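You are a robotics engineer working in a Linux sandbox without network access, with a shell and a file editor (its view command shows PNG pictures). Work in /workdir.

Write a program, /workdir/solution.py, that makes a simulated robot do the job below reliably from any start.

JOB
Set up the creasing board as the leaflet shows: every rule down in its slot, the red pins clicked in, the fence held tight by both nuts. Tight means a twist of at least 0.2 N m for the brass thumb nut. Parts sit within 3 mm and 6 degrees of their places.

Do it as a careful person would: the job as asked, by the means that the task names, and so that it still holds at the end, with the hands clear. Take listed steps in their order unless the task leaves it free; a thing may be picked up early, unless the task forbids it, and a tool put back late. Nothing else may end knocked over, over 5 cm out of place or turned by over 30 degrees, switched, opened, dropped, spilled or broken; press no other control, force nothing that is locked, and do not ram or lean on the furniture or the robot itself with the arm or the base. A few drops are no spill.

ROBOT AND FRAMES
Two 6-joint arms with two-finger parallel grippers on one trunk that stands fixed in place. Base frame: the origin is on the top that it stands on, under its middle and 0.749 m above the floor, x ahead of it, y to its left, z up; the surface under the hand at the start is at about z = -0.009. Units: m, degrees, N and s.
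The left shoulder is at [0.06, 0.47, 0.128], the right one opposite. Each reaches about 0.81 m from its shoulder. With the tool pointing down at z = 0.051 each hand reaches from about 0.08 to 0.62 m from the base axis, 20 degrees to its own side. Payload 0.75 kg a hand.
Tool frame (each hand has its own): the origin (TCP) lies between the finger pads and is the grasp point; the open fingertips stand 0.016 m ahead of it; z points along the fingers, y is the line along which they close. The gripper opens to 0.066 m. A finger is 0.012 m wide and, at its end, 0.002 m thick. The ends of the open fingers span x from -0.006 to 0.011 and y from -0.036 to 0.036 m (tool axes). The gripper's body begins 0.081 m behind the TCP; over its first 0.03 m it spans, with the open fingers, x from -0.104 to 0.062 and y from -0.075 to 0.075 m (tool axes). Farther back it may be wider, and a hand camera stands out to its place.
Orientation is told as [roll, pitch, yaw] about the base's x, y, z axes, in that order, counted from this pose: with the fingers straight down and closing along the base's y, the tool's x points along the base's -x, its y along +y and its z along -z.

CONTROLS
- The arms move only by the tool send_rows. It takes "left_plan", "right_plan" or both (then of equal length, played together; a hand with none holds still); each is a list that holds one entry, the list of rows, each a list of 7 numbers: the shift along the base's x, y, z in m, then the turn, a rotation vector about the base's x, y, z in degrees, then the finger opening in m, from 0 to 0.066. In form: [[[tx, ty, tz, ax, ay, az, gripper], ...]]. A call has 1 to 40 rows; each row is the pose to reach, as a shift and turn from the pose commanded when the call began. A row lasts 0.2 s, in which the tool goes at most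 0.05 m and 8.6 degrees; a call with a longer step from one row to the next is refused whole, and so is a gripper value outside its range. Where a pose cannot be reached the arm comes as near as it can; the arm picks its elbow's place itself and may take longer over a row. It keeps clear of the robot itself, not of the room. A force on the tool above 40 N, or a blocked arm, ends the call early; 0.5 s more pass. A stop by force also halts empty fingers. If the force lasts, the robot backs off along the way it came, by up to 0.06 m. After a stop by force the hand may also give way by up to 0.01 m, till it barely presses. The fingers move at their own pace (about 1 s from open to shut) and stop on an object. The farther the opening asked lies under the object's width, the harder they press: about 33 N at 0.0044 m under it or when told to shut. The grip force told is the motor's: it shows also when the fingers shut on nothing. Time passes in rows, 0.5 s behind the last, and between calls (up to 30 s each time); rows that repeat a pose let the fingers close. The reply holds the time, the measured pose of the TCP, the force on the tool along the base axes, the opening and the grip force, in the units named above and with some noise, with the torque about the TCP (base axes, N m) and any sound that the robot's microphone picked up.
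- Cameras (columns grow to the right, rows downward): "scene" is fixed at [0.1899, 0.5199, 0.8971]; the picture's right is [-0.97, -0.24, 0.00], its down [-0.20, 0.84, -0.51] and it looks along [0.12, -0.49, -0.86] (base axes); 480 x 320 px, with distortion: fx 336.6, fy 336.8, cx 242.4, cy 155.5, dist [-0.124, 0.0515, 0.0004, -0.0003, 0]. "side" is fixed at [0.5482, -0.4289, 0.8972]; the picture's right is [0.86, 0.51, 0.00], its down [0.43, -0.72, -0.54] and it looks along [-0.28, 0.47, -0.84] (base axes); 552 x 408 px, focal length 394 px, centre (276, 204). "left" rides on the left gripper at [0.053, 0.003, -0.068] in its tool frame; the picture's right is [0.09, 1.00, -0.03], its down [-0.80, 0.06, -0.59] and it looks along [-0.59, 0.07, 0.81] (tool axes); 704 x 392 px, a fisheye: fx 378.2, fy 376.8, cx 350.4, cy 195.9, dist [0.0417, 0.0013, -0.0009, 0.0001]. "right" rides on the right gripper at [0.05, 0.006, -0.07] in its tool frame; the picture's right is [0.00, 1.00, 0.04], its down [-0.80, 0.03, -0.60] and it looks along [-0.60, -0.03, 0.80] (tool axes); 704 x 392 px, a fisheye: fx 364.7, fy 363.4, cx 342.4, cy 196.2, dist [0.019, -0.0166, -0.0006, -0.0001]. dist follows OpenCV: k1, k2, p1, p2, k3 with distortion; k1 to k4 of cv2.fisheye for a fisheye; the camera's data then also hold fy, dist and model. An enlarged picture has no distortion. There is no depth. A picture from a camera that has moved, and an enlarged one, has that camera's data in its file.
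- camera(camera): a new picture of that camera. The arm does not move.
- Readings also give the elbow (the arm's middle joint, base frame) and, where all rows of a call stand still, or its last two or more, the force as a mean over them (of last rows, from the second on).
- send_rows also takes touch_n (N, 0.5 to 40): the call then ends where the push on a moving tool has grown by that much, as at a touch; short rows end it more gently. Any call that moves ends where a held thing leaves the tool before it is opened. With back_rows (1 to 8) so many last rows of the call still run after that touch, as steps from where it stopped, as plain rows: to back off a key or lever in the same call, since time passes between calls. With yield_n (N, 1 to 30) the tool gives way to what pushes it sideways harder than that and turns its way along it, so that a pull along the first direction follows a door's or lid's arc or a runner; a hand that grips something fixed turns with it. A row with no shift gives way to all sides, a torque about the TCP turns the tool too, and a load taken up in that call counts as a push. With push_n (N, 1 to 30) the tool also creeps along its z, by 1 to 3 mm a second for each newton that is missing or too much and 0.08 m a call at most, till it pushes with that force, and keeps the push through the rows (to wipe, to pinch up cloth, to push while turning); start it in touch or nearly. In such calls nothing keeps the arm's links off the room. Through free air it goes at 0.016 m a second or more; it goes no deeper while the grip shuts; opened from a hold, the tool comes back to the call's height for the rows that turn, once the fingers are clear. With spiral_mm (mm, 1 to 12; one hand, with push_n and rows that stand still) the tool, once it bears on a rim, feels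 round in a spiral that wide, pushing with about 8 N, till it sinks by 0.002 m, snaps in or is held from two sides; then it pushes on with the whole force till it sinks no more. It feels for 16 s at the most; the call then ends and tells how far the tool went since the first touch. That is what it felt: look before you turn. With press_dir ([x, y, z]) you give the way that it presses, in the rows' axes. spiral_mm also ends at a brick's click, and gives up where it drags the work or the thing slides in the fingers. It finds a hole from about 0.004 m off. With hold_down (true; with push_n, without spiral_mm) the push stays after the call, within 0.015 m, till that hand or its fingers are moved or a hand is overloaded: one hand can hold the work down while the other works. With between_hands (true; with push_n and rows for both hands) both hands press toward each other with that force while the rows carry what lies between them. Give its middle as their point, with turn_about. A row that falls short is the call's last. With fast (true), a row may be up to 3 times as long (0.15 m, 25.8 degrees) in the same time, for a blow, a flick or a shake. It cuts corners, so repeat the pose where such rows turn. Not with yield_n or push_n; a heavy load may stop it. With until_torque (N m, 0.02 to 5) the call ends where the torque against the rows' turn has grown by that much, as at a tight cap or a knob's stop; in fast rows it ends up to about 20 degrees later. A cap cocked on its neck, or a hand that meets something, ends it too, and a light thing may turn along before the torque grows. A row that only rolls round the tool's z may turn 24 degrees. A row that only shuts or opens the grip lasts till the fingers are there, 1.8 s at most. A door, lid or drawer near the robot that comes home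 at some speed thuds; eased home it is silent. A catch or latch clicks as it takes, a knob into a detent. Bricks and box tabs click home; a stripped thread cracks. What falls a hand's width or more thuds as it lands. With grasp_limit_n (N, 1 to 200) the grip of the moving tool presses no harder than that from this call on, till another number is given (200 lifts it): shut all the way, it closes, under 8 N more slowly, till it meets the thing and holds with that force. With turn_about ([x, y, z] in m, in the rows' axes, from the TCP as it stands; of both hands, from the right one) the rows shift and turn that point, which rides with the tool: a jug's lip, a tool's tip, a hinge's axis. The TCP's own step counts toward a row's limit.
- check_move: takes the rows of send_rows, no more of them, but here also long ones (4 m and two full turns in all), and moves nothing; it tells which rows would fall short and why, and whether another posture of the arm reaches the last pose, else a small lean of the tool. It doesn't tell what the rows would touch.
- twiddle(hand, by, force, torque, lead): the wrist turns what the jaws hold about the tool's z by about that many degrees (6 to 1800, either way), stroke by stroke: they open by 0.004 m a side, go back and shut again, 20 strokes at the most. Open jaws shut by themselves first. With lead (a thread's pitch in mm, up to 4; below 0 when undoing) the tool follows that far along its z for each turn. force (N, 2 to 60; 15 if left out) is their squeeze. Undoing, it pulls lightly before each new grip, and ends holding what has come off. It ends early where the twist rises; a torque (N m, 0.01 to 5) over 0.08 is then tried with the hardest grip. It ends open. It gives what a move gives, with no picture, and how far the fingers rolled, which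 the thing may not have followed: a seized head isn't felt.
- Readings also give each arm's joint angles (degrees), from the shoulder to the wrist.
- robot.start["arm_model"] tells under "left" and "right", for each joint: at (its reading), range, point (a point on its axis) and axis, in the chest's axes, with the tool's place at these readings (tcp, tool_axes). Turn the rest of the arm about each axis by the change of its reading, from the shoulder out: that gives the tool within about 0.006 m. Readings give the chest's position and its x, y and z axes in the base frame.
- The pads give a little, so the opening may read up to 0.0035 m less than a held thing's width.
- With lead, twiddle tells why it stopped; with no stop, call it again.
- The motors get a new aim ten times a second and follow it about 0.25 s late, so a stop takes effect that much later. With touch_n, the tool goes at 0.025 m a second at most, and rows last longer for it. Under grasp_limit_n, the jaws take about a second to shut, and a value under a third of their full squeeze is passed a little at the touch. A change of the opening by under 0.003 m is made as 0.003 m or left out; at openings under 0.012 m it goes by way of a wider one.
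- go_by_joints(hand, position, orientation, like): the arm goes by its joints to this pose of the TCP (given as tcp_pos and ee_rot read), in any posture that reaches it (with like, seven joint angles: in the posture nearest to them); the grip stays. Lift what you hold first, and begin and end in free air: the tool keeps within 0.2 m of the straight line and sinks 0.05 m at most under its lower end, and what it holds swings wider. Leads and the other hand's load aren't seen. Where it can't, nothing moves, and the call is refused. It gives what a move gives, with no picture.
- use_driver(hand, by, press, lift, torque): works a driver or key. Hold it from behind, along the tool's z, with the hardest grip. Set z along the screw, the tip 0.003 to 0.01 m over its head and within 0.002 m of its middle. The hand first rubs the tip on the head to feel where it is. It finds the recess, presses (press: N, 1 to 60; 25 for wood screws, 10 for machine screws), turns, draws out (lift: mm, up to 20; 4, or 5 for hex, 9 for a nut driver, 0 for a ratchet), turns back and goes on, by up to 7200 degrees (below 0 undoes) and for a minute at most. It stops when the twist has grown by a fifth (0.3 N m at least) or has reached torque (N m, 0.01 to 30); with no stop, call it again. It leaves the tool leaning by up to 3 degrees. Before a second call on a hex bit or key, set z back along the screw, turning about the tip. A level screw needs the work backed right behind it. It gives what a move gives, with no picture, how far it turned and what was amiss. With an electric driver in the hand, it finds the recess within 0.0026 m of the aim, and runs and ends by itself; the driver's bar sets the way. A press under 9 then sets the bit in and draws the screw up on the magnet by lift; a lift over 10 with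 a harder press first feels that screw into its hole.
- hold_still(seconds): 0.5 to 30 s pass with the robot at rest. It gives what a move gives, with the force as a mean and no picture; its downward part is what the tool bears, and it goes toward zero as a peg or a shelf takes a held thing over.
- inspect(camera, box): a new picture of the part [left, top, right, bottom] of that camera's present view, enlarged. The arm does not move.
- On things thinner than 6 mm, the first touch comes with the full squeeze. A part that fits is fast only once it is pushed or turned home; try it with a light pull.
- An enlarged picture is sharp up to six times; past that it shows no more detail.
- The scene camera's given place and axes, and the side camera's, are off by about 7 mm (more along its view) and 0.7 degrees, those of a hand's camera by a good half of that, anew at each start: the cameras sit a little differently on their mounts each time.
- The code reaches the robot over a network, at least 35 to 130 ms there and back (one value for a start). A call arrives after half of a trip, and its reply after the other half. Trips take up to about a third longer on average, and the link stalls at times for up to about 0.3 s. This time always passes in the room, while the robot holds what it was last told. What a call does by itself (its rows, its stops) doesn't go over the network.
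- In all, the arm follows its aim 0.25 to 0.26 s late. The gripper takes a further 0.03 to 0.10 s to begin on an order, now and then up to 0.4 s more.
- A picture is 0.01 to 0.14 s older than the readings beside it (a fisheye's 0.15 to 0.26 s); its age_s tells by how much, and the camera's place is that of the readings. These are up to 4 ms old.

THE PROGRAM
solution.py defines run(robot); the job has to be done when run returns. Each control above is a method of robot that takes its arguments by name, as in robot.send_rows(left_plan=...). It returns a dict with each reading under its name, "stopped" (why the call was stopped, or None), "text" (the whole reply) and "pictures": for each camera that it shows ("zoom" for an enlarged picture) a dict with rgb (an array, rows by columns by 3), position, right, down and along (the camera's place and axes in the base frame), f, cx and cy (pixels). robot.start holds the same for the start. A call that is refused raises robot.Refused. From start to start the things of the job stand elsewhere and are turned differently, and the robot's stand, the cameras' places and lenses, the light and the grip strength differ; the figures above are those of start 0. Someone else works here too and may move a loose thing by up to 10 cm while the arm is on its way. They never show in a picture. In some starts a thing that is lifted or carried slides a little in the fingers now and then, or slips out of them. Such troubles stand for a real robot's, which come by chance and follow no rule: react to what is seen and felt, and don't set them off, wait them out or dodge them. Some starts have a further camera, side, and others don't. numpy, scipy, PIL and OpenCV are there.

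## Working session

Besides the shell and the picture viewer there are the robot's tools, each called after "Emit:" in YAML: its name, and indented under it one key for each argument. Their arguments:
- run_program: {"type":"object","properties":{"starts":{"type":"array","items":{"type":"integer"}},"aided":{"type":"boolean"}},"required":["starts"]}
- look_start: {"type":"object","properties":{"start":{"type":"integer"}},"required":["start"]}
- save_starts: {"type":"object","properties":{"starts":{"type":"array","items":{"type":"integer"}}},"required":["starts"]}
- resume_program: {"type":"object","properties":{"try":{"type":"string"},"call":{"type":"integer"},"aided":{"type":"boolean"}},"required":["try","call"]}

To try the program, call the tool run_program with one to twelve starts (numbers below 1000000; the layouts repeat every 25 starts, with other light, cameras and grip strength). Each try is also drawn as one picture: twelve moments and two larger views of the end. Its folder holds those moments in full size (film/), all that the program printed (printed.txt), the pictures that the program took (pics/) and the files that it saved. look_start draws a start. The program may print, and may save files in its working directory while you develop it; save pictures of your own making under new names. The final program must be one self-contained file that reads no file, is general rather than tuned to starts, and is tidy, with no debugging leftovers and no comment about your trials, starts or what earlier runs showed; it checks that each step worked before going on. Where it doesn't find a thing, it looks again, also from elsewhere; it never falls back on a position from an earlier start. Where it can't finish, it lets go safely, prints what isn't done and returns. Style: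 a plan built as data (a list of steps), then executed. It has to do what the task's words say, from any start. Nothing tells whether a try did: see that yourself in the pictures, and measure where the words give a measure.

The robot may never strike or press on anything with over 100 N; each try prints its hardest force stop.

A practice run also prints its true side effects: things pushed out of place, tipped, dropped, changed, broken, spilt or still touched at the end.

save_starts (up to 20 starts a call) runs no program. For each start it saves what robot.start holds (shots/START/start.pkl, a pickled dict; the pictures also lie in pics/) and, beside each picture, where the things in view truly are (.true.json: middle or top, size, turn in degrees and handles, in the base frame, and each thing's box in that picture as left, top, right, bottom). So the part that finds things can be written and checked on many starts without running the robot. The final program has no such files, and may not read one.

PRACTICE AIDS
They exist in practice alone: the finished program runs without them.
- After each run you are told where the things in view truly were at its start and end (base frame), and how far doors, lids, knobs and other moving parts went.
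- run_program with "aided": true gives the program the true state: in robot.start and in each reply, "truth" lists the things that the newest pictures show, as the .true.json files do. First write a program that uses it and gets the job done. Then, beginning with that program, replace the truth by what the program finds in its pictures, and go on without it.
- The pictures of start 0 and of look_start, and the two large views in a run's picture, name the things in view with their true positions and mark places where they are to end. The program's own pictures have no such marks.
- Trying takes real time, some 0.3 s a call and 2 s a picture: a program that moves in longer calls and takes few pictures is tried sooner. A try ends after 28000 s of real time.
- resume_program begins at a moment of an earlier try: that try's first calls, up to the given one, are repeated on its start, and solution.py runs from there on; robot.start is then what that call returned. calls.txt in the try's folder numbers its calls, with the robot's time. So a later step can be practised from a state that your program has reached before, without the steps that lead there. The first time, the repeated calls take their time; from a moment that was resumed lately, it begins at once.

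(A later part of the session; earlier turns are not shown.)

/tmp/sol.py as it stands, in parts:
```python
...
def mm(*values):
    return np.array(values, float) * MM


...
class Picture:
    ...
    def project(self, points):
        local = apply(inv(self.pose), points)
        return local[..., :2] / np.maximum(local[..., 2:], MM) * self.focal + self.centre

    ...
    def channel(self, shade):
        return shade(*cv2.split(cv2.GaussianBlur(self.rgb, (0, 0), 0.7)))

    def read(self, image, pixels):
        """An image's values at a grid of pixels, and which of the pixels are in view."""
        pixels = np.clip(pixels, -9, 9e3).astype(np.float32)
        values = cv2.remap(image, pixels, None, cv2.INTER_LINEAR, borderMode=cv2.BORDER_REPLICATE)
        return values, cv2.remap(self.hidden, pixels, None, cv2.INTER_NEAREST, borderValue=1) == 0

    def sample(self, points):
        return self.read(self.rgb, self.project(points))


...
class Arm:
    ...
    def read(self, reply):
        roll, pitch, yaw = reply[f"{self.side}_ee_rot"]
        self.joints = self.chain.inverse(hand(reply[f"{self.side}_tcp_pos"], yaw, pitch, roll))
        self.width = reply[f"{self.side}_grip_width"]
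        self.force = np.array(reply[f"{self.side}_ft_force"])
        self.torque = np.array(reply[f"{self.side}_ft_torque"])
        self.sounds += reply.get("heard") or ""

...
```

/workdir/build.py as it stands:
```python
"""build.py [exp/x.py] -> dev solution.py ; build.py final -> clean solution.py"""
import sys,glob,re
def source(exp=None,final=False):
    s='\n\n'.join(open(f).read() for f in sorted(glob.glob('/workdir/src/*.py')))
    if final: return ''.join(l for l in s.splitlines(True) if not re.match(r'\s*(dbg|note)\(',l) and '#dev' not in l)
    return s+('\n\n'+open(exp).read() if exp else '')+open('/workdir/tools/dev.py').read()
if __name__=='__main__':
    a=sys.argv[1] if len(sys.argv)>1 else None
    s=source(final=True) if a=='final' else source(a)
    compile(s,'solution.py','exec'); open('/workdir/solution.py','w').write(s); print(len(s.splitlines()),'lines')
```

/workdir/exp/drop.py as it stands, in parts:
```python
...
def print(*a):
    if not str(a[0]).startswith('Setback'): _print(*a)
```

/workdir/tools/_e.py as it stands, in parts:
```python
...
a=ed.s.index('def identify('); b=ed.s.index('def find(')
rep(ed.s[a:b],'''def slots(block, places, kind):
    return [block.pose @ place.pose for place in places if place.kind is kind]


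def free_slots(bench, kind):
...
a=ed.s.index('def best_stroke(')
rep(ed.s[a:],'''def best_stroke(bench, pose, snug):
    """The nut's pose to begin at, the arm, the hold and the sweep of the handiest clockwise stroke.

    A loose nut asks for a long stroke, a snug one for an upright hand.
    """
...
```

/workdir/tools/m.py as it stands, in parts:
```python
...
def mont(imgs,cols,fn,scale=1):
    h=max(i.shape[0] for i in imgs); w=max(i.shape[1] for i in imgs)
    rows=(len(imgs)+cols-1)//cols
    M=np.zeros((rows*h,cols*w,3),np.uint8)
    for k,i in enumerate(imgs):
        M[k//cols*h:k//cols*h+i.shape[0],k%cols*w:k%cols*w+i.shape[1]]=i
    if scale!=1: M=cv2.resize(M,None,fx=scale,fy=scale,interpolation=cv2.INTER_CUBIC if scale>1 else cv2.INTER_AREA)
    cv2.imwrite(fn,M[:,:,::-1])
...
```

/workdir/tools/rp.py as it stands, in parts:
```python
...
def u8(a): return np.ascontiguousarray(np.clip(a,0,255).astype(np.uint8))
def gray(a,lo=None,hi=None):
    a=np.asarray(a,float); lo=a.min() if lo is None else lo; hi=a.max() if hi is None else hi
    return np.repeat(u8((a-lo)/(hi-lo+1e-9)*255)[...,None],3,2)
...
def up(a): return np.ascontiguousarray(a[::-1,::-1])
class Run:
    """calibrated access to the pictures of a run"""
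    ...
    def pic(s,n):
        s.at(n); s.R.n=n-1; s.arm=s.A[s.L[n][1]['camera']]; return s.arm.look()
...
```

Emit:
run_program:
  starts: [200,201,202,206,210,214,219,222,223,224]
  aided: true

```text
start 200: the program ran to its end; ended at 2064 s after 1381 calls; force stops 0; side effects: none; picture: runs/037_start200/film.png
truly, at the start (base frame, m): creasing board middle [0.354, -0.014, 0.014], turned -94.0 degrees; long creasing rule middle [0.372, 0.283, 0.01], turned 87.0 degrees; long creasing rule middle [0.338, 0.285, 0.01], turned 87.0 degrees; medium creasing rule middle [0.306, 0.316, 0.01], turned 87.0 degrees; medium creasing rule middle [0.268, 0.259, 0.01], turned 87.0 degrees; short creasing rule middle [0.3, 0.227, 0.01], turned 87.0 degrees; short creasing rule middle [0.273, 0.348, 0.01], turned 87.0 degrees; short creasing rule middle [0.238, 0.33, 0.01], turned 87.0 degrees; short creasing rule middle [0.234, 0.251, 0.01], turned 87.0 degrees; blue fence bar middle [0.282, -0.182, 0.0], turned -12.0 degrees; red side pin middle [0.314, -0.332, -0.002], turned 112.0 degrees; brass thumb nut middle [0.245, -0.269, -0.002], turned 118.0 degrees; red side pin middle [0.443, -0.234, -0.002], turned 112.0 degrees; brass thumb nut middle [0.353, -0.331, -0.002], turned -168.0 degrees; slotted rule holder middle [0.303, 0.287, -0.001], turned -93.0 degrees; pin holder middle [0.373, -0.258, 0.0], turned -93.0 degrees
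truly, at the end (base frame, m): creasing board middle [0.353, -0.015, 0.014], turned -95.0 degrees; long creasing rule middle [0.283, -0.009, 0.009], turned 85.0 degrees; long creasing rule middle [0.382, -0.017, 0.009], turned 85.0 degrees; medium creasing rule middle [0.327, -0.089, 0.009], turned 175.0 degrees; medium creasing rule middle [0.339, 0.061, 0.009], turned -5.0 degrees; short creasing rule middle [0.265, 0.067, 0.009], turned 175.0 degrees; short creasing rule middle [0.253, -0.083, 0.009], turned -4.0 degrees; short creasing rule middle [0.401, -0.095, 0.009], turned -5.0 degrees; short creasing rule middle [0.412, 0.055, 0.009], turned 175.0 degrees; blue fence bar middle [0.454, -0.023, 0.018], turned 86.0 degrees; red side pin middle [0.382, 0.098, 0.014], turned -129.0 degrees; brass thumb nut middle [0.449, -0.083, 0.04], turned -79.0 degrees; red side pin middle [0.302, 0.104, 0.014], turned -125.0 degrees; brass thumb nut middle [0.459, 0.036, 0.04], turned -139.0 degrees; pink layer cake middle [0.294, -0.469, 0.014], turned 87.0 degrees; green coconut cake middle [0.23, -0.464, 0.016], turned 87.0 degrees

start 201: the program ran to its end; ended at 2307 s after 1656 calls; force stops 0; side effects: none; picture: runs/037_start201/film.png
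truly, at the start (base frame, m): creasing board middle [0.341, 0.054, 0.015], turned -90.0 degrees; long creasing rule middle [0.362, 0.308, 0.012], turned 87.0 degrees; long creasing rule middle [0.328, 0.31, 0.012], turned 87.0 degrees; medium creasing rule middle [0.295, 0.342, 0.012], turned 87.0 degrees; medium creasing rule middle [0.258, 0.284, 0.012], turned 87.0 degrees; short creasing rule middle [0.291, 0.252, 0.012], turned 87.0 degrees; short creasing rule middle [0.263, 0.374, 0.012], turned 87.0 degrees; short creasing rule middle [0.228, 0.355, 0.012], turned 87.0 degrees; short creasing rule middle [0.224, 0.276, 0.012], turned 87.0 degrees; blue fence bar middle [0.318, -0.156, 0.002], turned 1.0 degrees; red side pin middle [0.39, -0.286, 0.0], turned -39.0 degrees; brass thumb nut middle [0.171, -0.265, 0.0], turned -36.0 degrees; red side pin middle [0.486, -0.218, 0.0], turned 154.0 degrees; brass thumb nut middle [0.275, -0.357, 0.0], turned 28.0 degrees; pin holder middle [0.391, -0.229, 0.002], turned -89.0 degrees; slotted rule holder middle [0.293, 0.312, 0.001], turned -93.0 degrees
truly, at the end (base frame, m): creasing board middle [0.341, 0.054, 0.015], turned -90.0 degrees; long creasing rule middle [0.271, 0.055, 0.011], turned 90.0 degrees; long creasing rule middle [0.371, 0.055, 0.011], turned 90.0 degrees; medium creasing rule middle [0.322, -0.021, 0.011], turned -180.0 degrees; medium creasing rule middle [0.321, 0.129, 0.011], turned 0.0 degrees; short creasing rule middle [0.247, 0.129, 0.011], turned -180.0 degrees; short creasing rule middle [0.247, -0.021, 0.011], turned -180.0 degrees; short creasing rule middle [0.395, -0.02, 0.011], turned -180.0 degrees; short creasing rule middle [0.395, 0.13, 0.011], turned -180.0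 degrees; blue fence bar middle [0.443, 0.054, 0.02], turned -90.0 degrees; red side pin middle [0.336, -0.04, 0.018], turned 78.0 degrees; brass thumb nut middle [0.443, -0.005, 0.042], turned -15.0 degrees; red side pin middle [0.36, 0.169, 0.016], turned -104.0 degrees; brass thumb nut middle [0.443, 0.115, 0.042], turned -135.0 degrees; green coconut cake middle [0.265, -0.446, 0.017], turned 91.0 degrees; pink layer cake middle [0.329, -0.445, 0.016], turned 91.0 degrees
FAILED red pin

start 202: the program ran to its end; ended at 2666 s after 1879 calls; force stops 0; side effects: none; picture: runs/037_start202/film.png
truly, at the start (base frame, m): 
truly, at the end (base frame, m): creasing board middle [0.368, 0.034, 0.019], turned 99.0 degrees; long creasing rule middle [0.338, 0.03, 0.014], turned 99.0 degrees; long creasing rule middle [0.437, 0.046, 0.014], turned -81.0 degrees; medium creasing rule middle [0.376, 0.112, 0.014], turned -171.0 degrees; medium creasing rule middle [0.4, -0.036, 0.014], turned -171.0 degrees; short creasing rule middle [0.303, 0.099, 0.014], turned -171.0 degrees; short creasing rule middle [0.449, 0.124, 0.014], turned 9.0 degrees; short creasing rule middle [0.472, -0.024, 0.014], turned -171.0 degrees; short creasing rule middle [0.327, -0.048, 0.014], turned 9.0 degrees; blue fence bar middle [0.267, 0.018, 0.023], turned 99.0 degrees; red side pin middle [0.446, -0.069, 0.019], turned -110.0 degrees; brass thumb nut middle [0.277, -0.041, 0.045], turned -6.0 degrees; red side pin middle [0.367, -0.082, 0.019], turned -170.0 degrees; brass thumb nut middle [0.257, 0.077, 0.045], turned -155.0 degrees; green coconut cake middle [0.302, -0.444, 0.021], turned 94.0 degrees; pink layer cake middle [0.365, -0.44,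 0.019], turned 94.0 degrees

start 206: the program ran to its end; ended at 3064 s after 2286 calls; force stops 0; side effects: none; picture: runs/037_start206/film.png
truly, at the start (base frame, m): creasing board middle [0.368, 0.108, 0.022], turned -95.0 degrees; long creasing rule middle [0.479, 0.403, 0.019], turned 99.0 degrees; long creasing rule middle [0.445, 0.398, 0.019], turned 99.0 degrees; medium creasing rule middle [0.407, 0.423, 0.019], turned 99.0 degrees; medium creasing rule middle [0.383, 0.358, 0.019], turned 99.0 degrees; short creasing rule middle [0.421, 0.334, 0.019], turned 99.0 degrees; short creasing rule middle [0.369, 0.447, 0.019], turned 99.0 degrees; short creasing rule middle [0.338, 0.422, 0.019], turned 99.0 degrees; short creasing rule middle [0.351, 0.343, 0.019], turned 99.0 degrees; blue fence bar middle [0.344, -0.066, 0.009], turned -2.0 degrees; red side pin middle [0.355, -0.272, 0.007], turned -89.0 degrees; brass thumb nut middle [0.25, -0.128, 0.007], turned 114.0 degrees; red side pin middle [0.42, -0.121, 0.007], turned 91.0 degrees; brass thumb nut middle [0.143, -0.233, 0.007], turned 9.0 degrees; pin holder middle [0.394, -0.186, 0.009], turned -124.0 degrees; slotted rule holder middle [0.411, 0.393, 0.008], turned -81.0 degrees
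truly, at the end (base frame, m): creasing board middle [0.356, 0.121, 0.022], turned -89.0 degrees; long creasing rule middle [0.386, 0.121, 0.018], turned -89.0 degrees; long creasing rule middle [0.286, 0.12, 0.018], turned 91.0 degrees; medium creasing rule middle [0.335, 0.196, 0.018], turned 1.0 degrees; medium creasing rule middle [0.338, 0.046, 0.018], turned -179.0 degrees; short creasing rule middle [0.409, 0.197, 0.018], turned 1.0 degrees; short creasing rule middle [0.411, 0.047, 0.018], turned 1.0 degrees; short creasing rule middle [0.263, 0.045, 0.018], turned -179.0 degrees; short creasing rule middle [0.261, 0.195, 0.018], turned 1.0 degrees; blue fence bar middle [0.458, 0.122, 0.027], turned -89.0 degrees; red side pin middle [0.294, 0.235, 0.023], turned -13.0 degrees; brass thumb nut middle [0.459, 0.063, 0.049], turned 136.0 degrees; red side pin middle [0.374, 0.237, 0.023], turned -75.0 degrees; brass thumb nut middle [0.457, 0.183, 0.049], turned 76.0 degrees; green coconut cake middle [0.267, -0.434, 0.024], turned 81.0 degrees; green coconut cake middle [0.279, -0.369, 0.024], turned 81.0 degrees

start 210: the program ran to its end; ended at 3372 s after 1978 calls; force stops 0; side effects: none; picture: runs/037_start210/film.png
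truly, at the start (base frame, m): creasing board middle [0.371, 0.054, 0.02], turned -92.0 degrees; long creasing rule middle [0.329, 0.307, 0.017], turned 76.0 degrees; long creasing rule middle [0.296, 0.315, 0.017], turned 76.0 degrees; medium creasing rule middle [0.27, 0.353, 0.017], turned 76.0 degrees; medium creasing rule middle [0.223, 0.303, 0.017], turned 76.0 degrees; short creasing rule middle [0.248, 0.265, 0.017], turned 76.0 degrees; short creasing rule middle [0.244, 0.39, 0.017], turned 76.0 degrees; short creasing rule middle [0.207, 0.379, 0.017], turned 76.0 degrees; short creasing rule middle [0.187, 0.301, 0.017], turned 76.0 degrees; blue fence bar middle [0.374, -0.166, 0.007], turned 179.0 degrees; red side pin middle [0.352, -0.271, 0.005], turned 69.0 degrees; brass thumb nut middle [0.217, -0.201, 0.005], turned -38.0 degrees; red side pin middle [0.482, -0.268, 0.005], turned -75.0 degrees; brass thumb nut middle [0.28, -0.247, 0.005], turned 141.0 degrees; slotted rule holder middle [0.262, 0.324, 0.006], turned -104.0 degrees; pin holder middle [0.36, -0.229, 0.007], turned 85.0 degrees
truly, at the end (base frame, m): creasing board middle [0.371, 0.054, 0.02], turned -92.0 degrees; long creasing rule middle [0.302, 0.056, 0.016], turned 88.0 degrees; long creasing rule middle [0.401, 0.054, 0.016], turned 88.0 degrees; medium creasing rule middle [0.354, 0.13, 0.016], turned 178.0 degrees; medium creasing rule middle [0.349, -0.02, 0.016], turned -2.0 degrees; short creasing rule middle [0.275, -0.018, 0.016], turned 178.0 degrees; short creasing rule middle [0.428, 0.127, 0.016], turned -2.0 degrees; short creasing rule middle [0.423, -0.022, 0.016], turned 178.0 degrees; short creasing rule middle [0.28, 0.132, 0.016], turned 178.0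 degrees; blue fence bar middle [0.474, 0.05, 0.025], turned 88.0 degrees; red side pin middle [0.395, 0.169, 0.021], turned -109.0 degrees; brass thumb nut middle [0.217, -0.201, 0.005], turned -38.0 degrees; red side pin middle [0.315, 0.171, 0.021], turned 177.0 degrees; brass thumb nut middle [0.28, -0.247, 0.005], turned 141.0 degrees; green coconut cake middle [0.252, -0.462, 0.022], turned 96.0 degrees; pink layer cake middle [0.316, -0.456, 0.021], turned 96.0 degrees
FAILED thumb nut
FAILED thumb nut

start 214: the program ran to its end; ended at 4393 s after 2535 calls; force stops 0; side effects: sampler leaflet was pushed out of place; picture: runs/037_start214/film.png
truly, at the start (base frame, m): 
truly, at the end (base frame, m): creasing board middle [0.303, 0.046, 0.015], turned -88.0 degrees; long creasing rule middle [0.233, 0.044, 0.011], turned 92.0 degrees; long creasing rule middle [0.333, 0.047, 0.011], turned 92.0 degrees; medium creasing rule middle [0.281, 0.12, 0.011], turned -178.0 degrees; medium creasing rule middle [0.286, -0.03, 0.011], turned -178.0 degrees; short creasing rule middle [0.207, 0.118, 0.011], turned -178.0 degrees; short creasing rule middle [0.309, 0.184, 0.009], turned -151.0 degrees; short creasing rule middle [0.212, -0.032, 0.011], turned -178.0 degrees; short creasing rule middle [0.36, -0.028, 0.011], turned 2.0 degrees; blue fence bar middle [0.406, 0.048, 0.02], turned 92.0 degrees; red side pin middle [0.24, 0.159, 0.016], turned 105.0 degrees; brass thumb nut middle [0.403, 0.109, 0.042], turned 137.0 degrees; red side pin middle [0.32, 0.161, 0.016], turned -89.0 degrees; brass thumb nut middle [0.407, -0.011, 0.042], turned -103.0 degrees; pink layer cake middle [0.293, -0.441, 0.016], turned 79.0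 degrees; green coconut cake middle [0.23, -0.428, 0.018], turned 79.0 degrees
FAILED short rule

start 219: the program ran to its end; ended at 2490 s after 1669 calls; force stops 0; side effects: none; picture: runs/037_start219/film.png
truly, at the start (base frame, m): creasing board middle [0.307, 0.121, 0.018], turned 180.0 degrees; long creasing rule middle [0.342, 0.393, 0.015], turned 77.0 degrees; long creasing rule middle [0.309, 0.401, 0.015], turned 77.0 degrees; medium creasing rule middle [0.283, 0.438, 0.015], turned 77.0 degrees; medium creasing rule middle [0.236, 0.387, 0.015], turned 77.0 degrees; short creasing rule middle [0.263, 0.35, 0.015], turned 77.0 degrees; short creasing rule middle [0.257, 0.475, 0.015], turned 77.0 degrees; short creasing rule middle [0.219, 0.463, 0.015], turned 77.0 degrees; short creasing rule middle [0.201, 0.385, 0.015], turned 77.0 degrees; blue fence bar middle [0.396, -0.044, 0.005], turned 174.0 degrees; red side pin middle [0.334, -0.221, 0.003], turned -112.0 degrees; brass thumb nut middle [0.111, -0.127, 0.003], turned 138.0 degrees; red side pin middle [0.382, -0.134, 0.019], turned 8.0 degrees; brass thumb nut middle [0.373, -0.261, 0.003], turned 70.0 degrees; brown cocoa cake middle [0.372, -0.496, 0.02], turned 91.0 degrees; yellow cherry cake middle [0.437, -0.491, 0.021], turned 91.0 degrees
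truly, at the end (base frame, m): creasing board middle [0.308, 0.12, 0.018], turned -180.0 degrees; long creasing rule middle [0.308, 0.19, 0.014], turned -180.0 degrees; long creasing rule middle [0.308, 0.09, 0.014], turned -180.0 degrees; medium creasing rule middle [0.383, 0.141, 0.014], turned 91.0 degrees; medium creasing rule middle [0.233, 0.14, 0.014], turned 91.0 degrees; short creasing rule middle [0.382, 0.215, 0.014], turned 91.0 degrees; short creasing rule middle [0.232, 0.213, 0.014], turned -90.0 degrees; short creasing rule middle [0.383, 0.067, 0.014], turned 90.0 degrees; short creasing rule middle [0.233, 0.065, 0.014], turned 90.0 degrees; blue fence bar middle [0.308, 0.019, 0.023], turned 0.0 degrees; red side pin middle [0.422, 0.181, 0.019], turned 15.0 degrees; brass thumb nut middle [0.368, 0.019, 0.045], turned 105.0 degrees; red side pin middle [0.423, 0.101, 0.019], turned -10.0 degrees; brass thumb nut middle [0.248, 0.018, 0.045], turned 105.0 degrees; pink layer cake middle [0.281, -0.377, 0.019], turned 102.0 degrees; pink layer cake middle [0.295, -0.438, 0.019], turned 102.0 degrees

start 222: the program ran to its end; ended at 2154 s after 1518 calls; force stops 0; side effects: none; picture: runs/037_start222/film.png
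truly, at the start (base frame, m): creasing board middle [0.326, 0.101, 0.013], turned -88.0 degrees; long creasing rule middle [0.375, 0.386, 0.009], turned 110.0 degrees; long creasing rule middle [0.343, 0.375, 0.009], turned 110.0 degrees; medium creasing rule middle [0.301, 0.391, 0.009], turned 110.0 degrees; medium creasing rule middle [0.289, 0.323, 0.009], turned 110.0 degrees; short creasing rule middle [0.332, 0.307, 0.009], turned 110.0 degrees; short creasing rule middle [0.259, 0.408, 0.009], turned 110.0 degrees; short creasing rule middle [0.233, 0.377, 0.009], turned 110.0 degrees; short creasing rule middle [0.261, 0.302, 0.009], turned 110.0 degrees; blue fence bar middle [0.348, -0.127, -0.001], turned -2.0 degrees; red side pin middle [0.375, -0.248, -0.003], turned 135.0 degrees; brass thumb nut middle [0.12, -0.108, -0.003], turned -116.0 degrees; red side pin middle [0.421, -0.183, 0.013], turned -155.0 degrees; brass thumb nut middle [0.23, -0.206, -0.003], turned 28.0 degrees; pin holder middle [0.396, -0.183, -0.001], turned -90.0 degrees; slotted rule holder middle [0.311, 0.363, -0.002], turned -70.0 degrees
truly, at the end (base frame, m): creasing board middle [0.326, 0.101, 0.013], turned -88.0 degrees; long creasing rule middle [0.356, 0.103, 0.008], turned 92.0 degrees; long creasing rule middle [0.256, 0.098, 0.008], turned 92.0 degrees; medium creasing rule middle [0.31, 0.025, 0.008], turned 2.0 degrees; medium creasing rule middle [0.303, 0.176, 0.008], turned -178.0 degrees; short creasing rule middle [0.377, 0.179, 0.008], turned -178.0 degrees; short creasing rule middle [0.384, 0.029, 0.008], turned -178.0 degrees; short creasing rule middle [0.235, 0.022, 0.008], turned 2.0 degrees; short creasing rule middle [0.229, 0.172,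 0.008], turned -178.0 degrees; blue fence bar middle [0.428, 0.106, 0.017], turned 93.0 degrees; red side pin middle [0.261, 0.214, 0.013], turned 23.0 degrees; brass thumb nut middle [0.431, 0.046, 0.039], turned 18.0 degrees; red side pin middle [0.341, 0.217, 0.013], turned -179.0 degrees; brass thumb nut middle [0.425, 0.166, 0.039], turned 47.0 degrees; pink layer cake middle [0.286, -0.407, 0.013], turned 95.0 degrees; green coconut cake middle [0.223, -0.412, 0.015], turned 95.0 degrees

start 223: the program ran to its end; ended at 2697 s after 1957 calls; force stops 0; side effects: none; picture: runs/037_start223/film.png
truly, at the start (base frame, m): creasing board middle [0.329, 0.167, 0.022], turned -94.0 degrees; long creasing rule middle [0.389, 0.454, 0.019], turned 74.0 degrees; long creasing rule middle [0.356, 0.464, 0.019], turned 74.0 degrees; medium creasing rule middle [0.332, 0.502, 0.019], turned 74.0 degrees; medium creasing rule middle [0.283, 0.454, 0.019], turned 74.0 degrees; short creasing rule middle [0.307, 0.415, 0.019], turned 74.0 degrees; short creasing rule middle [0.307, 0.54, 0.019], turned 74.0 degrees; short creasing rule middle [0.269, 0.53, 0.019], turned 74.0 degrees; short creasing rule middle [0.247, 0.453, 0.019], turned 74.0 degrees; blue fence bar middle [0.313, -0.025, 0.009], turned 8.0 degrees; red side pin middle [0.386, -0.138, 0.007], turned 54.0 degrees; brass thumb nut middle [0.282, -0.075, 0.007], turned -139.0 degrees; red side pin middle [0.454, -0.127, 0.007], turned 168.0 degrees; brass thumb nut middle [0.195, -0.083, 0.007], turned -154.0 degrees; brown cocoa cake middle [0.37, -0.445, 0.024], turned 92.0 degrees; yellow cherry cake middle [0.435, -0.438, 0.025], turned 92.0 degrees
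truly, at the end (base frame, m): creasing board middle [0.329, 0.166, 0.022], turned -94.0 degrees; long creasing rule middle [0.259, 0.171, 0.018], turned 86.0 degrees; long creasing rule middle [0.359, 0.164, 0.018], turned 86.0 degrees; medium creasing rule middle [0.314, 0.242, 0.018], turned 176.0 degrees; medium creasing rule middle [0.305, 0.093, 0.018], turned 176.0 degrees; short creasing rule middle [0.239, 0.247, 0.018], turned -3.0 degrees; short creasing rule middle [0.387, 0.238, 0.018], turned 176.0 degrees; short creasing rule middle [0.378, 0.088, 0.018], turned -3.0 degrees; short creasing rule middle [0.23, 0.097, 0.018], turned 177.0 degrees; blue fence bar middle [0.43, 0.161, 0.027], turned -94.0 degrees; red side pin middle [0.356, 0.28, 0.023], turned 159.0 degrees; brass thumb nut middle [0.434, 0.22, 0.049], turned -49.0 degrees; red side pin middle [0.276, 0.285, 0.023], turned -75.0 degrees; brass thumb nut middle [0.427, 0.1, 0.049], turned -108.0 degrees; pink layer cake middle [0.303, -0.379, 0.023], turned 92.0 degrees; green coconut cake middle [0.237, -0.384, 0.025], turned 92.0 degrees

start 224: the program ran to its end; ended at 1860 s after 1405 calls; force stops 0; side effects: none; picture: runs/037_start224/film.png
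truly, at the start (base frame, m): creasing board middle [0.371, 0.091, 0.022], turned -88.0 degrees; long creasing rule middle [0.461, 0.391, 0.019], turned 94.0 degrees; long creasing rule middle [0.427, 0.388, 0.019], turned 94.0 degrees; medium creasing rule middle [0.391, 0.416, 0.019], turned 94.0 degrees; medium creasing rule middle [0.362, 0.353, 0.019], turned 94.0 degrees; short creasing rule middle [0.398, 0.326, 0.019], turned 94.0 degrees; short creasing rule middle [0.355, 0.443, 0.019], turned -85.0 degrees; short creasing rule middle [0.323, 0.421, 0.019], turned 94.0 degrees; short creasing rule middle [0.329, 0.341, 0.019], turned 94.0 degrees; blue fence bar middle [0.406, -0.089, 0.009], turned -1.0 degrees; red side pin middle [0.39, -0.127, 0.007], turned -89.0 degrees; brass thumb nut middle [0.148, -0.088, 0.007], turned 10.0 degrees; red side pin middle [0.464, -0.17, 0.007], turned -144.0 degrees; brass thumb nut middle [0.172, -0.261, 0.007], turned 30.0 degrees; slotted rule holder middle [0.393, 0.386, 0.008], turned -86.0 degrees; pin holder middle [0.388, -0.21, 0.009], turned -47.0 degrees
truly, at the end (base frame, m): creasing board middle [0.371, 0.091, 0.022], turned -88.0 degrees; long creasing rule middle [0.402, 0.092, 0.018], turned -88.0 degrees; long creasing rule middle [0.301, 0.089, 0.018], turned 92.0 degrees; medium creasing rule middle [0.349, 0.166, 0.018], turned -178.0 degrees; medium creasing rule middle [0.354, 0.016, 0.018], turned -178.0 degrees; short creasing rule middle [0.423, 0.168, 0.018], turned -178.0 degrees; short creasing rule middle [0.275, 0.163, 0.018], turned 2.0 degrees; short creasing rule middle [0.427, 0.018, 0.018], turned 2.0 degrees; short creasing rule middle [0.28, 0.013, 0.018], turned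 -178.0 degrees; blue fence bar middle [0.473, 0.095, 0.027], turned 92.0 degrees; red side pin middle [0.308, 0.204, 0.023], turned -28.0 degrees; brass thumb nut middle [0.475, 0.035, 0.049], turned 167.0 degrees; red side pin middle [0.388, 0.207, 0.023], turned 77.0 degrees; brass thumb nut middle [0.471, 0.155, 0.049], turned -43.0 degrees; green coconut cake middle [0.266, -0.416, 0.024], turned 99.0 degrees; pink layer cake middle [0.329, -0.405, 0.023], turned 99.0 degrees
```

```bash
cd /workdir; for d in runs/037_*; do echo "== $d drops $(grep -c DROP $d/dbg.txt)"; grep "TROUBLE\|FAILED" $d/dbg.txt | grep -v "TROUBLE dropped" | cut -c1-110 | awk '{n=$1; $1=""; if($0==p){printf ",%s",n}else{printf "\n%s %s",$0,n}; p=$0}'; echo; done
```

```text
== runs/037_start200 drops 10

== runs/037_start201 drops 8

 TROUBLE the left arm: stopped in row 5 (left hand): the held thing left the tool; the commanded pose is n 89
 TROUBLE the left arm: stopped in row 6 (left hand): the held thing left the tool; the commanded pose is n 329
 TROUBLE the fingers do not get down beside the medium rule 350
 TROUBLE the left arm: stopped in row 6 (left hand): the held thing left the tool; the commanded pose is n 451
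 TROUBLE the fingers do not get down beside the short rule 669,693
 TROUBLE the fingers do not get down beside the red pin 1077,1104,1131,1157,1183,1209,1237,1265
 FAILED red pin 1295
== runs/037_start202 drops 10

 TROUBLE the right arm: stopped in row 6 (right hand): the held thing left the tool; the commanded pose is 1549
 TROUBLE the thumb nut is no longer where it was 1737
== runs/037_start206 drops 10

 TROUBLE the long rule does not go into its place 445
 TROUBLE the left arm: stopped in row 6 (left hand): the held thing left the tool; the commanded pose is n 577
 TROUBLE the left arm: stopped in row 5 (left hand): the held thing left the tool; the commanded pose is n 1002
 TROUBLE the fingers do not get down beside the red pin 1507,1533
 TROUBLE the left arm: stopped in row 11 (left hand): the held thing left the tool; the commanded pose is 1915
 TROUBLE the left arm: stopped in row 6 (left hand): the held thing left the tool; the commanded pose is n 1946
 TROUBLE the fingers did not get the fence 1971
== runs/037_start210 drops 7

 TROUBLE the right arm: stopped in row 5 (right hand): the held thing left the tool; the commanded pose is 749
 TROUBLE no loose thumb nut is to be seen 1378,1413,1448,1483,1518,1553,1588,1623,1658
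 FAILED thumb nut 1658
 TROUBLE no loose thumb nut is to be seen 1693,1728,1763,1798,1833,1868,1903,1938,1973
 FAILED thumb nut 1973
== runs/037_start214 drops 8

 TROUBLE the fingers do not get down beside the long rule 123
 TROUBLE the fingers did not get the long rule 150
 TROUBLE the fingers do not get down beside the long rule 174,199
 TROUBLE the fingers do not get down beside the short rule 560
 TROUBLE no loose short rule is to be seen 1091,1199,1300,1409,1509,1615,1717,1829,1930
 FAILED short rule 1930
 TROUBLE the fingers do not get down beside the red pin 2132
 TROUBLE the thumb nut is no longer where it was 2478
== runs/037_start219 drops 8

 TROUBLE the left arm: stopped in row 5 (left hand): the held thing left the tool; the commanded pose is n 107
 TROUBLE the left arm: stopped in row 4 (left hand): the held thing left the tool; the commanded pose is n 848
 TROUBLE the left arm: stopped in row 5 (left hand): the held thing left the tool; the commanded pose is n 877
 TROUBLE the right arm: stopped in row 3 (right hand): the held thing left the tool; the commanded pose is 1281
 TROUBLE the thumb nut is no longer where it was 1590
== runs/037_start222 drops 9

 TROUBLE the red pin is no longer where it was 717
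 TROUBLE no loose red pin is to be seen 895,936
== runs/037_start223 drops 9

 TROUBLE the right camera does not find the board 40,85,130,175,220
 TROUBLE the left arm: stopped in row 6 (left hand): the held thing left the tool; the commanded pose is n 471
 TROUBLE the red pin is no longer where it was 1359
 TROUBLE the fingers do not get down beside the red pin 1394
== runs/037_start224 drops 6
```

```bash
cd /workdir/tools && grep -v "creep\|track" ../runs/037_start210/dbg.txt | awk '$1>1335 && $1<1380'; grep -v "creep\|track" ../runs/037_start222/dbg.txt | awk '$1>830 && $1<990' | cut -c1-150; cat > _a.py <<'E'
from rp import *
R=Run('037_start210'); print([a.balance for a in R.A.values()])
ns=[n for n in R.pics if 1343<n<1378][:3]; ims=[]
for n in ns:
    p=R.pic(n); ims+=[up(u8(p.rgb))]
for n in ns:
    p=R.pic(n); ims+=[up(gray(p.channel(brassiness),0,60))]
    for P in (mm(217,-201,10),mm(280,-247,10),mm(371,0,16)): print(n,p.sample(P[None,None]+mm(7,0,0))[0], p.read(p.channel(brassiness),p.project(P[None,None]+mm(7,0,0))))
mont(ims,3,'/workdir/v/a.png',0.7)
E
python3 _a.py
```

```text
1336 INSERT fence 2 -1.16
1346 stereo fence [1.57 1.32 1.39 1.18] 0.69 [472.81  49.34  23.63] tilt 0.19
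1346 height fence -2.25
1346 STEP thumb nut
1350 leads thumb nut []
1352 leads thumb nut []
1354 leads thumb nut []
1356 leads thumb nut []
1358 leads thumb nut []
1360 leads thumb nut []
1362 leads thumb nut []
1366 leads thumb nut []
1368 leads thumb nut []
1370 leads thumb nut []
1372 leads thumb nut []
1374 leads thumb nut []
1376 leads thumb nut []
1378 leads thumb nut []
1378 TROUBLE no loose thumb nut is to be seen
 832 stereo red pin [1.66 0.77] 0.72 [259.19 212.99  22.55] tilt 1.15
 832 height red pin 3.74
 844    ! {'heard': 'snap'}
 847 CLICK ['snap', ''] 13
 856 stereo red pin [1.71 0.82] 0.77 [259.49 212.7   18.04] tilt 0.72
 856 height red pin -0.05
 856 STEP red pin
 861 leads red pin [(0.21, array([ 437.26, -155.26,    2.58]))]
 865 stereo red pin [0.79 1.09] 0.28 [ 429.3  -152.87   12.72] tilt 86.49
 867 leads red pin [(0.43, array([ 433.43, -153.86,    2.58]))]
 871 stereo red pin [0.79 1.12] 0.31 [ 429.31 -152.89   12.8 ] tilt 87.06
 873 leads red pin [(0.33, array([ 435.67, -153.47,    2.58]))]
 875 leads red pin [(0.44, array([ 431.07, -146.81,    2.58]))]
 877 leads red pin []
 879 leads red pin []
 883 leads red pin [(0.07, array([ 437.87, -167.76,    2.58]))]
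 885 leads red pin []
 887 leads red pin []
 889 leads red pin []
 891 leads red pin []
 893 leads red pin []
 895 leads red pin []
 895 TROUBLE no loose red pin is to be seen
 902 leads red pin [(0.22, array([ 437.08, -154.99,    2.58]))]
 906 stereo red pin [0.96 1.11] 0.50 [ 429.78 -153.6    12.14] tilt 55.61
 908 leads red pin [(0.42, array([ 433.63, -153.55,    2.58]))]
 912 stereo red pin [0.95 1.11] 0.51 [ 429.56 -153.72   12.15] tilt 55.80
 914 leads red pin [(0.35, array([ 435.5 , -153.58,    2.58]))]
 916 leads red pin [(0.79, array([ 429.31, -145.57,    2.58]))]
 918 leads red pin [(0.87, array([ 431.18, -147.26,    2.58]))]
 920 leads red pin []
 924 leads red pin [(0.04, array([ 437.78, -167.79,    2.58]))]
 926 leads red pin []
 928 leads red pin []
 930 leads red pin []
 932 leads red pin []
 934 leads red pin []
 936 leads red pin []
 936 TROUBLE no loose red pin is to be seen
 943 leads red pin [(0.23, array([ 436.56, -155.17,    2.58]))]
 947 stereo red pin [0.66 1.26] 0.41 [ 429.56 -152.51   13.41] tilt 94.21
 947 height red pin inf
 947 leg 91.77 right 9 place
 949 hover 28 0.46 [ 0.13 -0.09  0.03 -0.02 -0.   -3.17]
 959 close 12.60 [-1.34  1.23  0.56 -0.08 -0.27 -0.02]
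 963 load 12.60 27 0.90 [ -1.92   0.58  -0.61   0.09 -35.26   0.01]
 965 offered 14 0.64 [-0.1   0.01  0.08  0.06  0.51 -0.01]
 976 close 12.60 [ 0.28  1.    0.33  0.19  0.16 -0.36]
 981 DROP red pin [320.65 173.26  80.4 ]
 983 TROUBLE dropped
[array([1.  , 0.89, 1.  ]), array([1. , 0.9, 1. ])]
1344 [[[116.   132.97 123.  ]]] (array([[-10.41]], dtype=float32), array([[False]]))
1344 [[[116.   132.97 123.  ]]] (array([[-10.41]], dtype=float32), array([[False]]))
1344 [[[183.53 148.01 121.22]]] (array([[9.55]], dtype=float32), array([[ True]]))
1346 [[[105.   121.37 110.  ]]] (array([[-10.06]], dtype=float32), array([[False]]))
1346 [[[105.   121.37 110.  ]]] (array([[-10.06]], dtype=float32), array([[False]]))
1346 [[[178.25 143.93 117.45]]] (array([[9.59]], dtype=float32), array([[ True]]))
1350 [[[115.17  89.6   42.  ]]] (array([[33.18]], dtype=float32), array([[ True]]))
1350 [[[133.76 103.95  48.98]]] (array([[33.25]], dtype=float32), array([[ True]]))
1350 [[[165.06 141.04 121.19]]] (array([[7.4]], dtype=float32), array([[ True]]))
```

View /workdir/v/a.png

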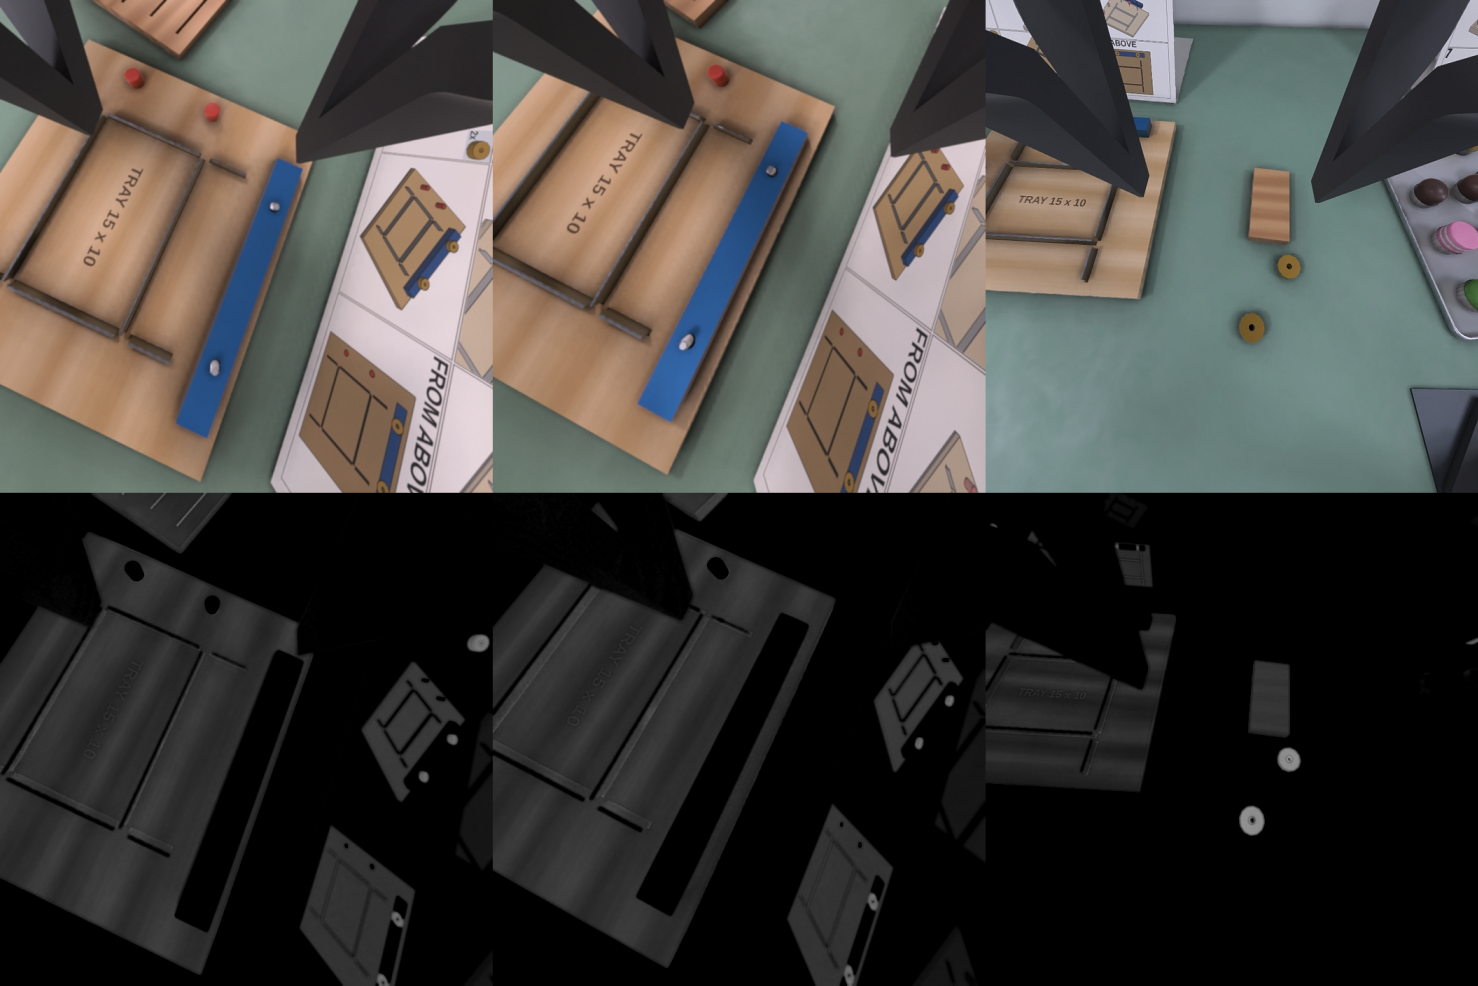

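Emit:
save_starts:
  starts: [300,301,303,304,305,306,307,308,309,310,311,312,313,315,316,317,318,320,321,322]

```text
shots/300: start.pkl, pics/000_scene.true.json, pics/000_right.true.json, pics/000_left.true.json, pics/000_side.true.json
shots/301: start.pkl, pics/000_scene.true.json, pics/000_right.true.json, pics/000_left.true.json, pics/000_side.true.json
shots/303: start.pkl, pics/000_scene.true.json, pics/000_right.true.json, pics/000_left.true.json, pics/000_side.true.json
shots/304: start.pkl, pics/000_scene.true.json, pics/000_right.true.json, pics/000_left.true.json, pics/000_side.true.json
shots/305: start.pkl, pics/000_scene.true.json, pics/000_right.true.json, pics/000_left.true.json, pics/000_side.true.json
shots/306: start.pkl, pics/000_scene.true.json, pics/000_right.true.json, pics/000_left.true.json, pics/000_side.true.json
shots/307: start.pkl, pics/000_scene.true.json, pics/000_right.true.json, pics/000_left.true.json, pics/000_side.true.json
shots/308: start.pkl, pics/000_scene.true.json, pics/000_right.true.json, pics/000_left.true.json, pics/000_side.true.json
shots/309: start.pkl, pics/000_scene.true.json, pics/000_right.true.json, pics/000_left.true.json, pics/000_side.true.json
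shots/310: start.pkl, pics/000_scene.true.json, pics/000_right.true.json, pics/000_left.true.json, pics/000_side.true.json
shots/311: start.pkl, pics/000_scene.true.json, pics/000_right.true.json, pics/000_left.true.json, pics/000_side.true.json
shots/312: start.pkl, pics/000_scene.true.json, pics/000_right.true.json, pics/000_left.true.json, pics/000_side.true.json
shots/313: start.pkl, pics/000_scene.true.json, pics/000_right.true.json, pics/000_left.true.json, pics/000_side.true.json
shots/315: start.pkl, pics/000_scene.true.json, pics/000_right.true.json, pics/000_left.true.json, pics/000_side.true.json
shots/316: start.pkl, pics/000_scene.true.json, pics/000_right.true.json, pics/000_left.true.json, pics/000_side.true.json
shots/317: start.pkl, pics/000_scene.true.json, pics/000_right.true.json, pics/000_left.true.json, pics/000_side.true.json
shots/318: start.pkl, pics/000_scene.true.json, pics/000_right.true.json, pics/000_left.true.json, pics/000_side.true.json
shots/320: start.pkl, pics/000_scene.true.json, pics/000_right.true.json, pics/000_left.true.json, pics/000_side.true.json
shots/321: start.pkl, pics/000_scene.true.json, pics/000_right.true.json, pics/000_left.true.json, pics/000_side.true.json
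shots/322: start.pkl, pics/000_scene.true.json, pics/000_right.true.json, pics/000_left.true.json, pics/000_side.true.json
```

Emit:
save_starts:
  starts: [325,326,328,329,330,331,332,333,334,335,336,337,338,340,341,342,343,345,346,347]

```text
shots/325: start.pkl, pics/000_scene.true.json, pics/000_right.true.json, pics/000_left.true.json, pics/000_side.true.json
shots/326: start.pkl, pics/000_scene.true.json, pics/000_right.true.json, pics/000_left.true.json, pics/000_side.true.json
shots/328: start.pkl, pics/000_scene.true.json, pics/000_right.true.json, pics/000_left.true.json, pics/000_side.true.json
shots/329: start.pkl, pics/000_scene.true.json, pics/000_right.true.json, pics/000_left.true.json, pics/000_side.true.json
shots/330: start.pkl, pics/000_scene.true.json, pics/000_right.true.json, pics/000_left.true.json, pics/000_side.true.json
shots/331: start.pkl, pics/000_scene.true.json, pics/000_right.true.json, pics/000_left.true.json, pics/000_side.true.json
shots/332: start.pkl, pics/000_scene.true.json, pics/000_right.true.json, pics/000_left.true.json, pics/000_side.true.json
shots/333: start.pkl, pics/000_scene.true.json, pics/000_right.true.json, pics/000_left.true.json, pics/000_side.true.json
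shots/334: start.pkl, pics/000_scene.true.json, pics/000_right.true.json, pics/000_left.true.json, pics/000_side.true.json
shots/335: start.pkl, pics/000_scene.true.json, pics/000_right.true.json, pics/000_left.true.json, pics/000_side.true.json
shots/336: start.pkl, pics/000_scene.true.json, pics/000_right.true.json, pics/000_left.true.json, pics/000_side.true.json
shots/337: start.pkl, pics/000_scene.true.json, pics/000_right.true.json, pics/000_left.true.json, pics/000_side.true.json
shots/338: start.pkl, pics/000_scene.true.json, pics/000_right.true.json, pics/000_left.true.json, pics/000_side.true.json
shots/340: start.pkl, pics/000_scene.true.json, pics/000_right.true.json, pics/000_left.true.json, pics/000_side.true.json
shots/341: start.pkl, pics/000_scene.true.json, pics/000_right.true.json, pics/000_left.true.json, pics/000_side.true.json
shots/342: start.pkl, pics/000_scene.true.json, pics/000_right.true.json, pics/000_left.true.json, pics/000_side.true.json
shots/343: start.pkl, pics/000_scene.true.json, pics/000_right.true.json, pics/000_left.true.json, pics/000_side.true.json
shots/345: start.pkl, pics/000_scene.true.json, pics/000_right.true.json, pics/000_left.true.json, pics/000_side.true.json
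shots/346: start.pkl, pics/000_scene.true.json, pics/000_right.true.json, pics/000_left.true.json, pics/000_side.true.json
shots/347: start.pkl, pics/000_scene.true.json, pics/000_right.true.json, pics/000_left.true.json, pics/000_side.true.json
```

Emit:
save_starts:
  starts: [350,351,353,354,355,356,357,358,359,360,361,362,363,365,366,367,368,370,371,210]

```text
shots/350: start.pkl, pics/000_scene.true.json, pics/000_right.true.json, pics/000_left.true.json, pics/000_side.true.json
shots/351: start.pkl, pics/000_scene.true.json, pics/000_right.true.json, pics/000_left.true.json, pics/000_side.true.json
shots/353: start.pkl, pics/000_scene.true.json, pics/000_right.true.json, pics/000_left.true.json, pics/000_side.true.json
shots/354: start.pkl, pics/000_scene.true.json, pics/000_right.true.json, pics/000_left.true.json, pics/000_side.true.json
shots/355: start.pkl, pics/000_scene.true.json, pics/000_right.true.json, pics/000_left.true.json, pics/000_side.true.json
shots/356: start.pkl, pics/000_scene.true.json, pics/000_right.true.json, pics/000_left.true.json, pics/000_side.true.json
shots/357: start.pkl, pics/000_scene.true.json, pics/000_right.true.json, pics/000_left.true.json, pics/000_side.true.json
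shots/358: start.pkl, pics/000_scene.true.json, pics/000_right.true.json, pics/000_left.true.json, pics/000_side.true.json
shots/359: start.pkl, pics/000_scene.true.json, pics/000_right.true.json, pics/000_left.true.json, pics/000_side.true.json
shots/360: start.pkl, pics/000_scene.true.json, pics/000_right.true.json, pics/000_left.true.json, pics/000_side.true.json
shots/361: start.pkl, pics/000_scene.true.json, pics/000_right.true.json, pics/000_left.true.json, pics/000_side.true.json
shots/362: start.pkl, pics/000_scene.true.json, pics/000_right.true.json, pics/000_left.true.json, pics/000_side.true.json
shots/363: start.pkl, pics/000_scene.true.json, pics/000_right.true.json, pics/000_left.true.json, pics/000_side.true.json
shots/365: start.pkl, pics/000_scene.true.json, pics/000_right.true.json, pics/000_left.true.json, pics/000_side.true.json
shots/366: start.pkl, pics/000_scene.true.json, pics/000_right.true.json, pics/000_left.true.json, pics/000_side.true.json
shots/367: start.pkl, pics/000_scene.true.json, pics/000_right.true.json, pics/000_left.true.json, pics/000_side.true.json
shots/368: start.pkl, pics/000_scene.true.json, pics/000_right.true.json, pics/000_left.true.json, pics/000_side.true.json
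shots/370: start.pkl, pics/000_scene.true.json, pics/000_right.true.json, pics/000_left.true.json, pics/000_side.true.json
shots/371: start.pkl, pics/000_scene.true.json, pics/000_right.true.json, pics/000_left.true.json, pics/000_side.true.json
shots/210: start.pkl, pics/000_scene.true.json, pics/000_right.true.json, pics/000_left.true.json, pics/000_side.true.json
```

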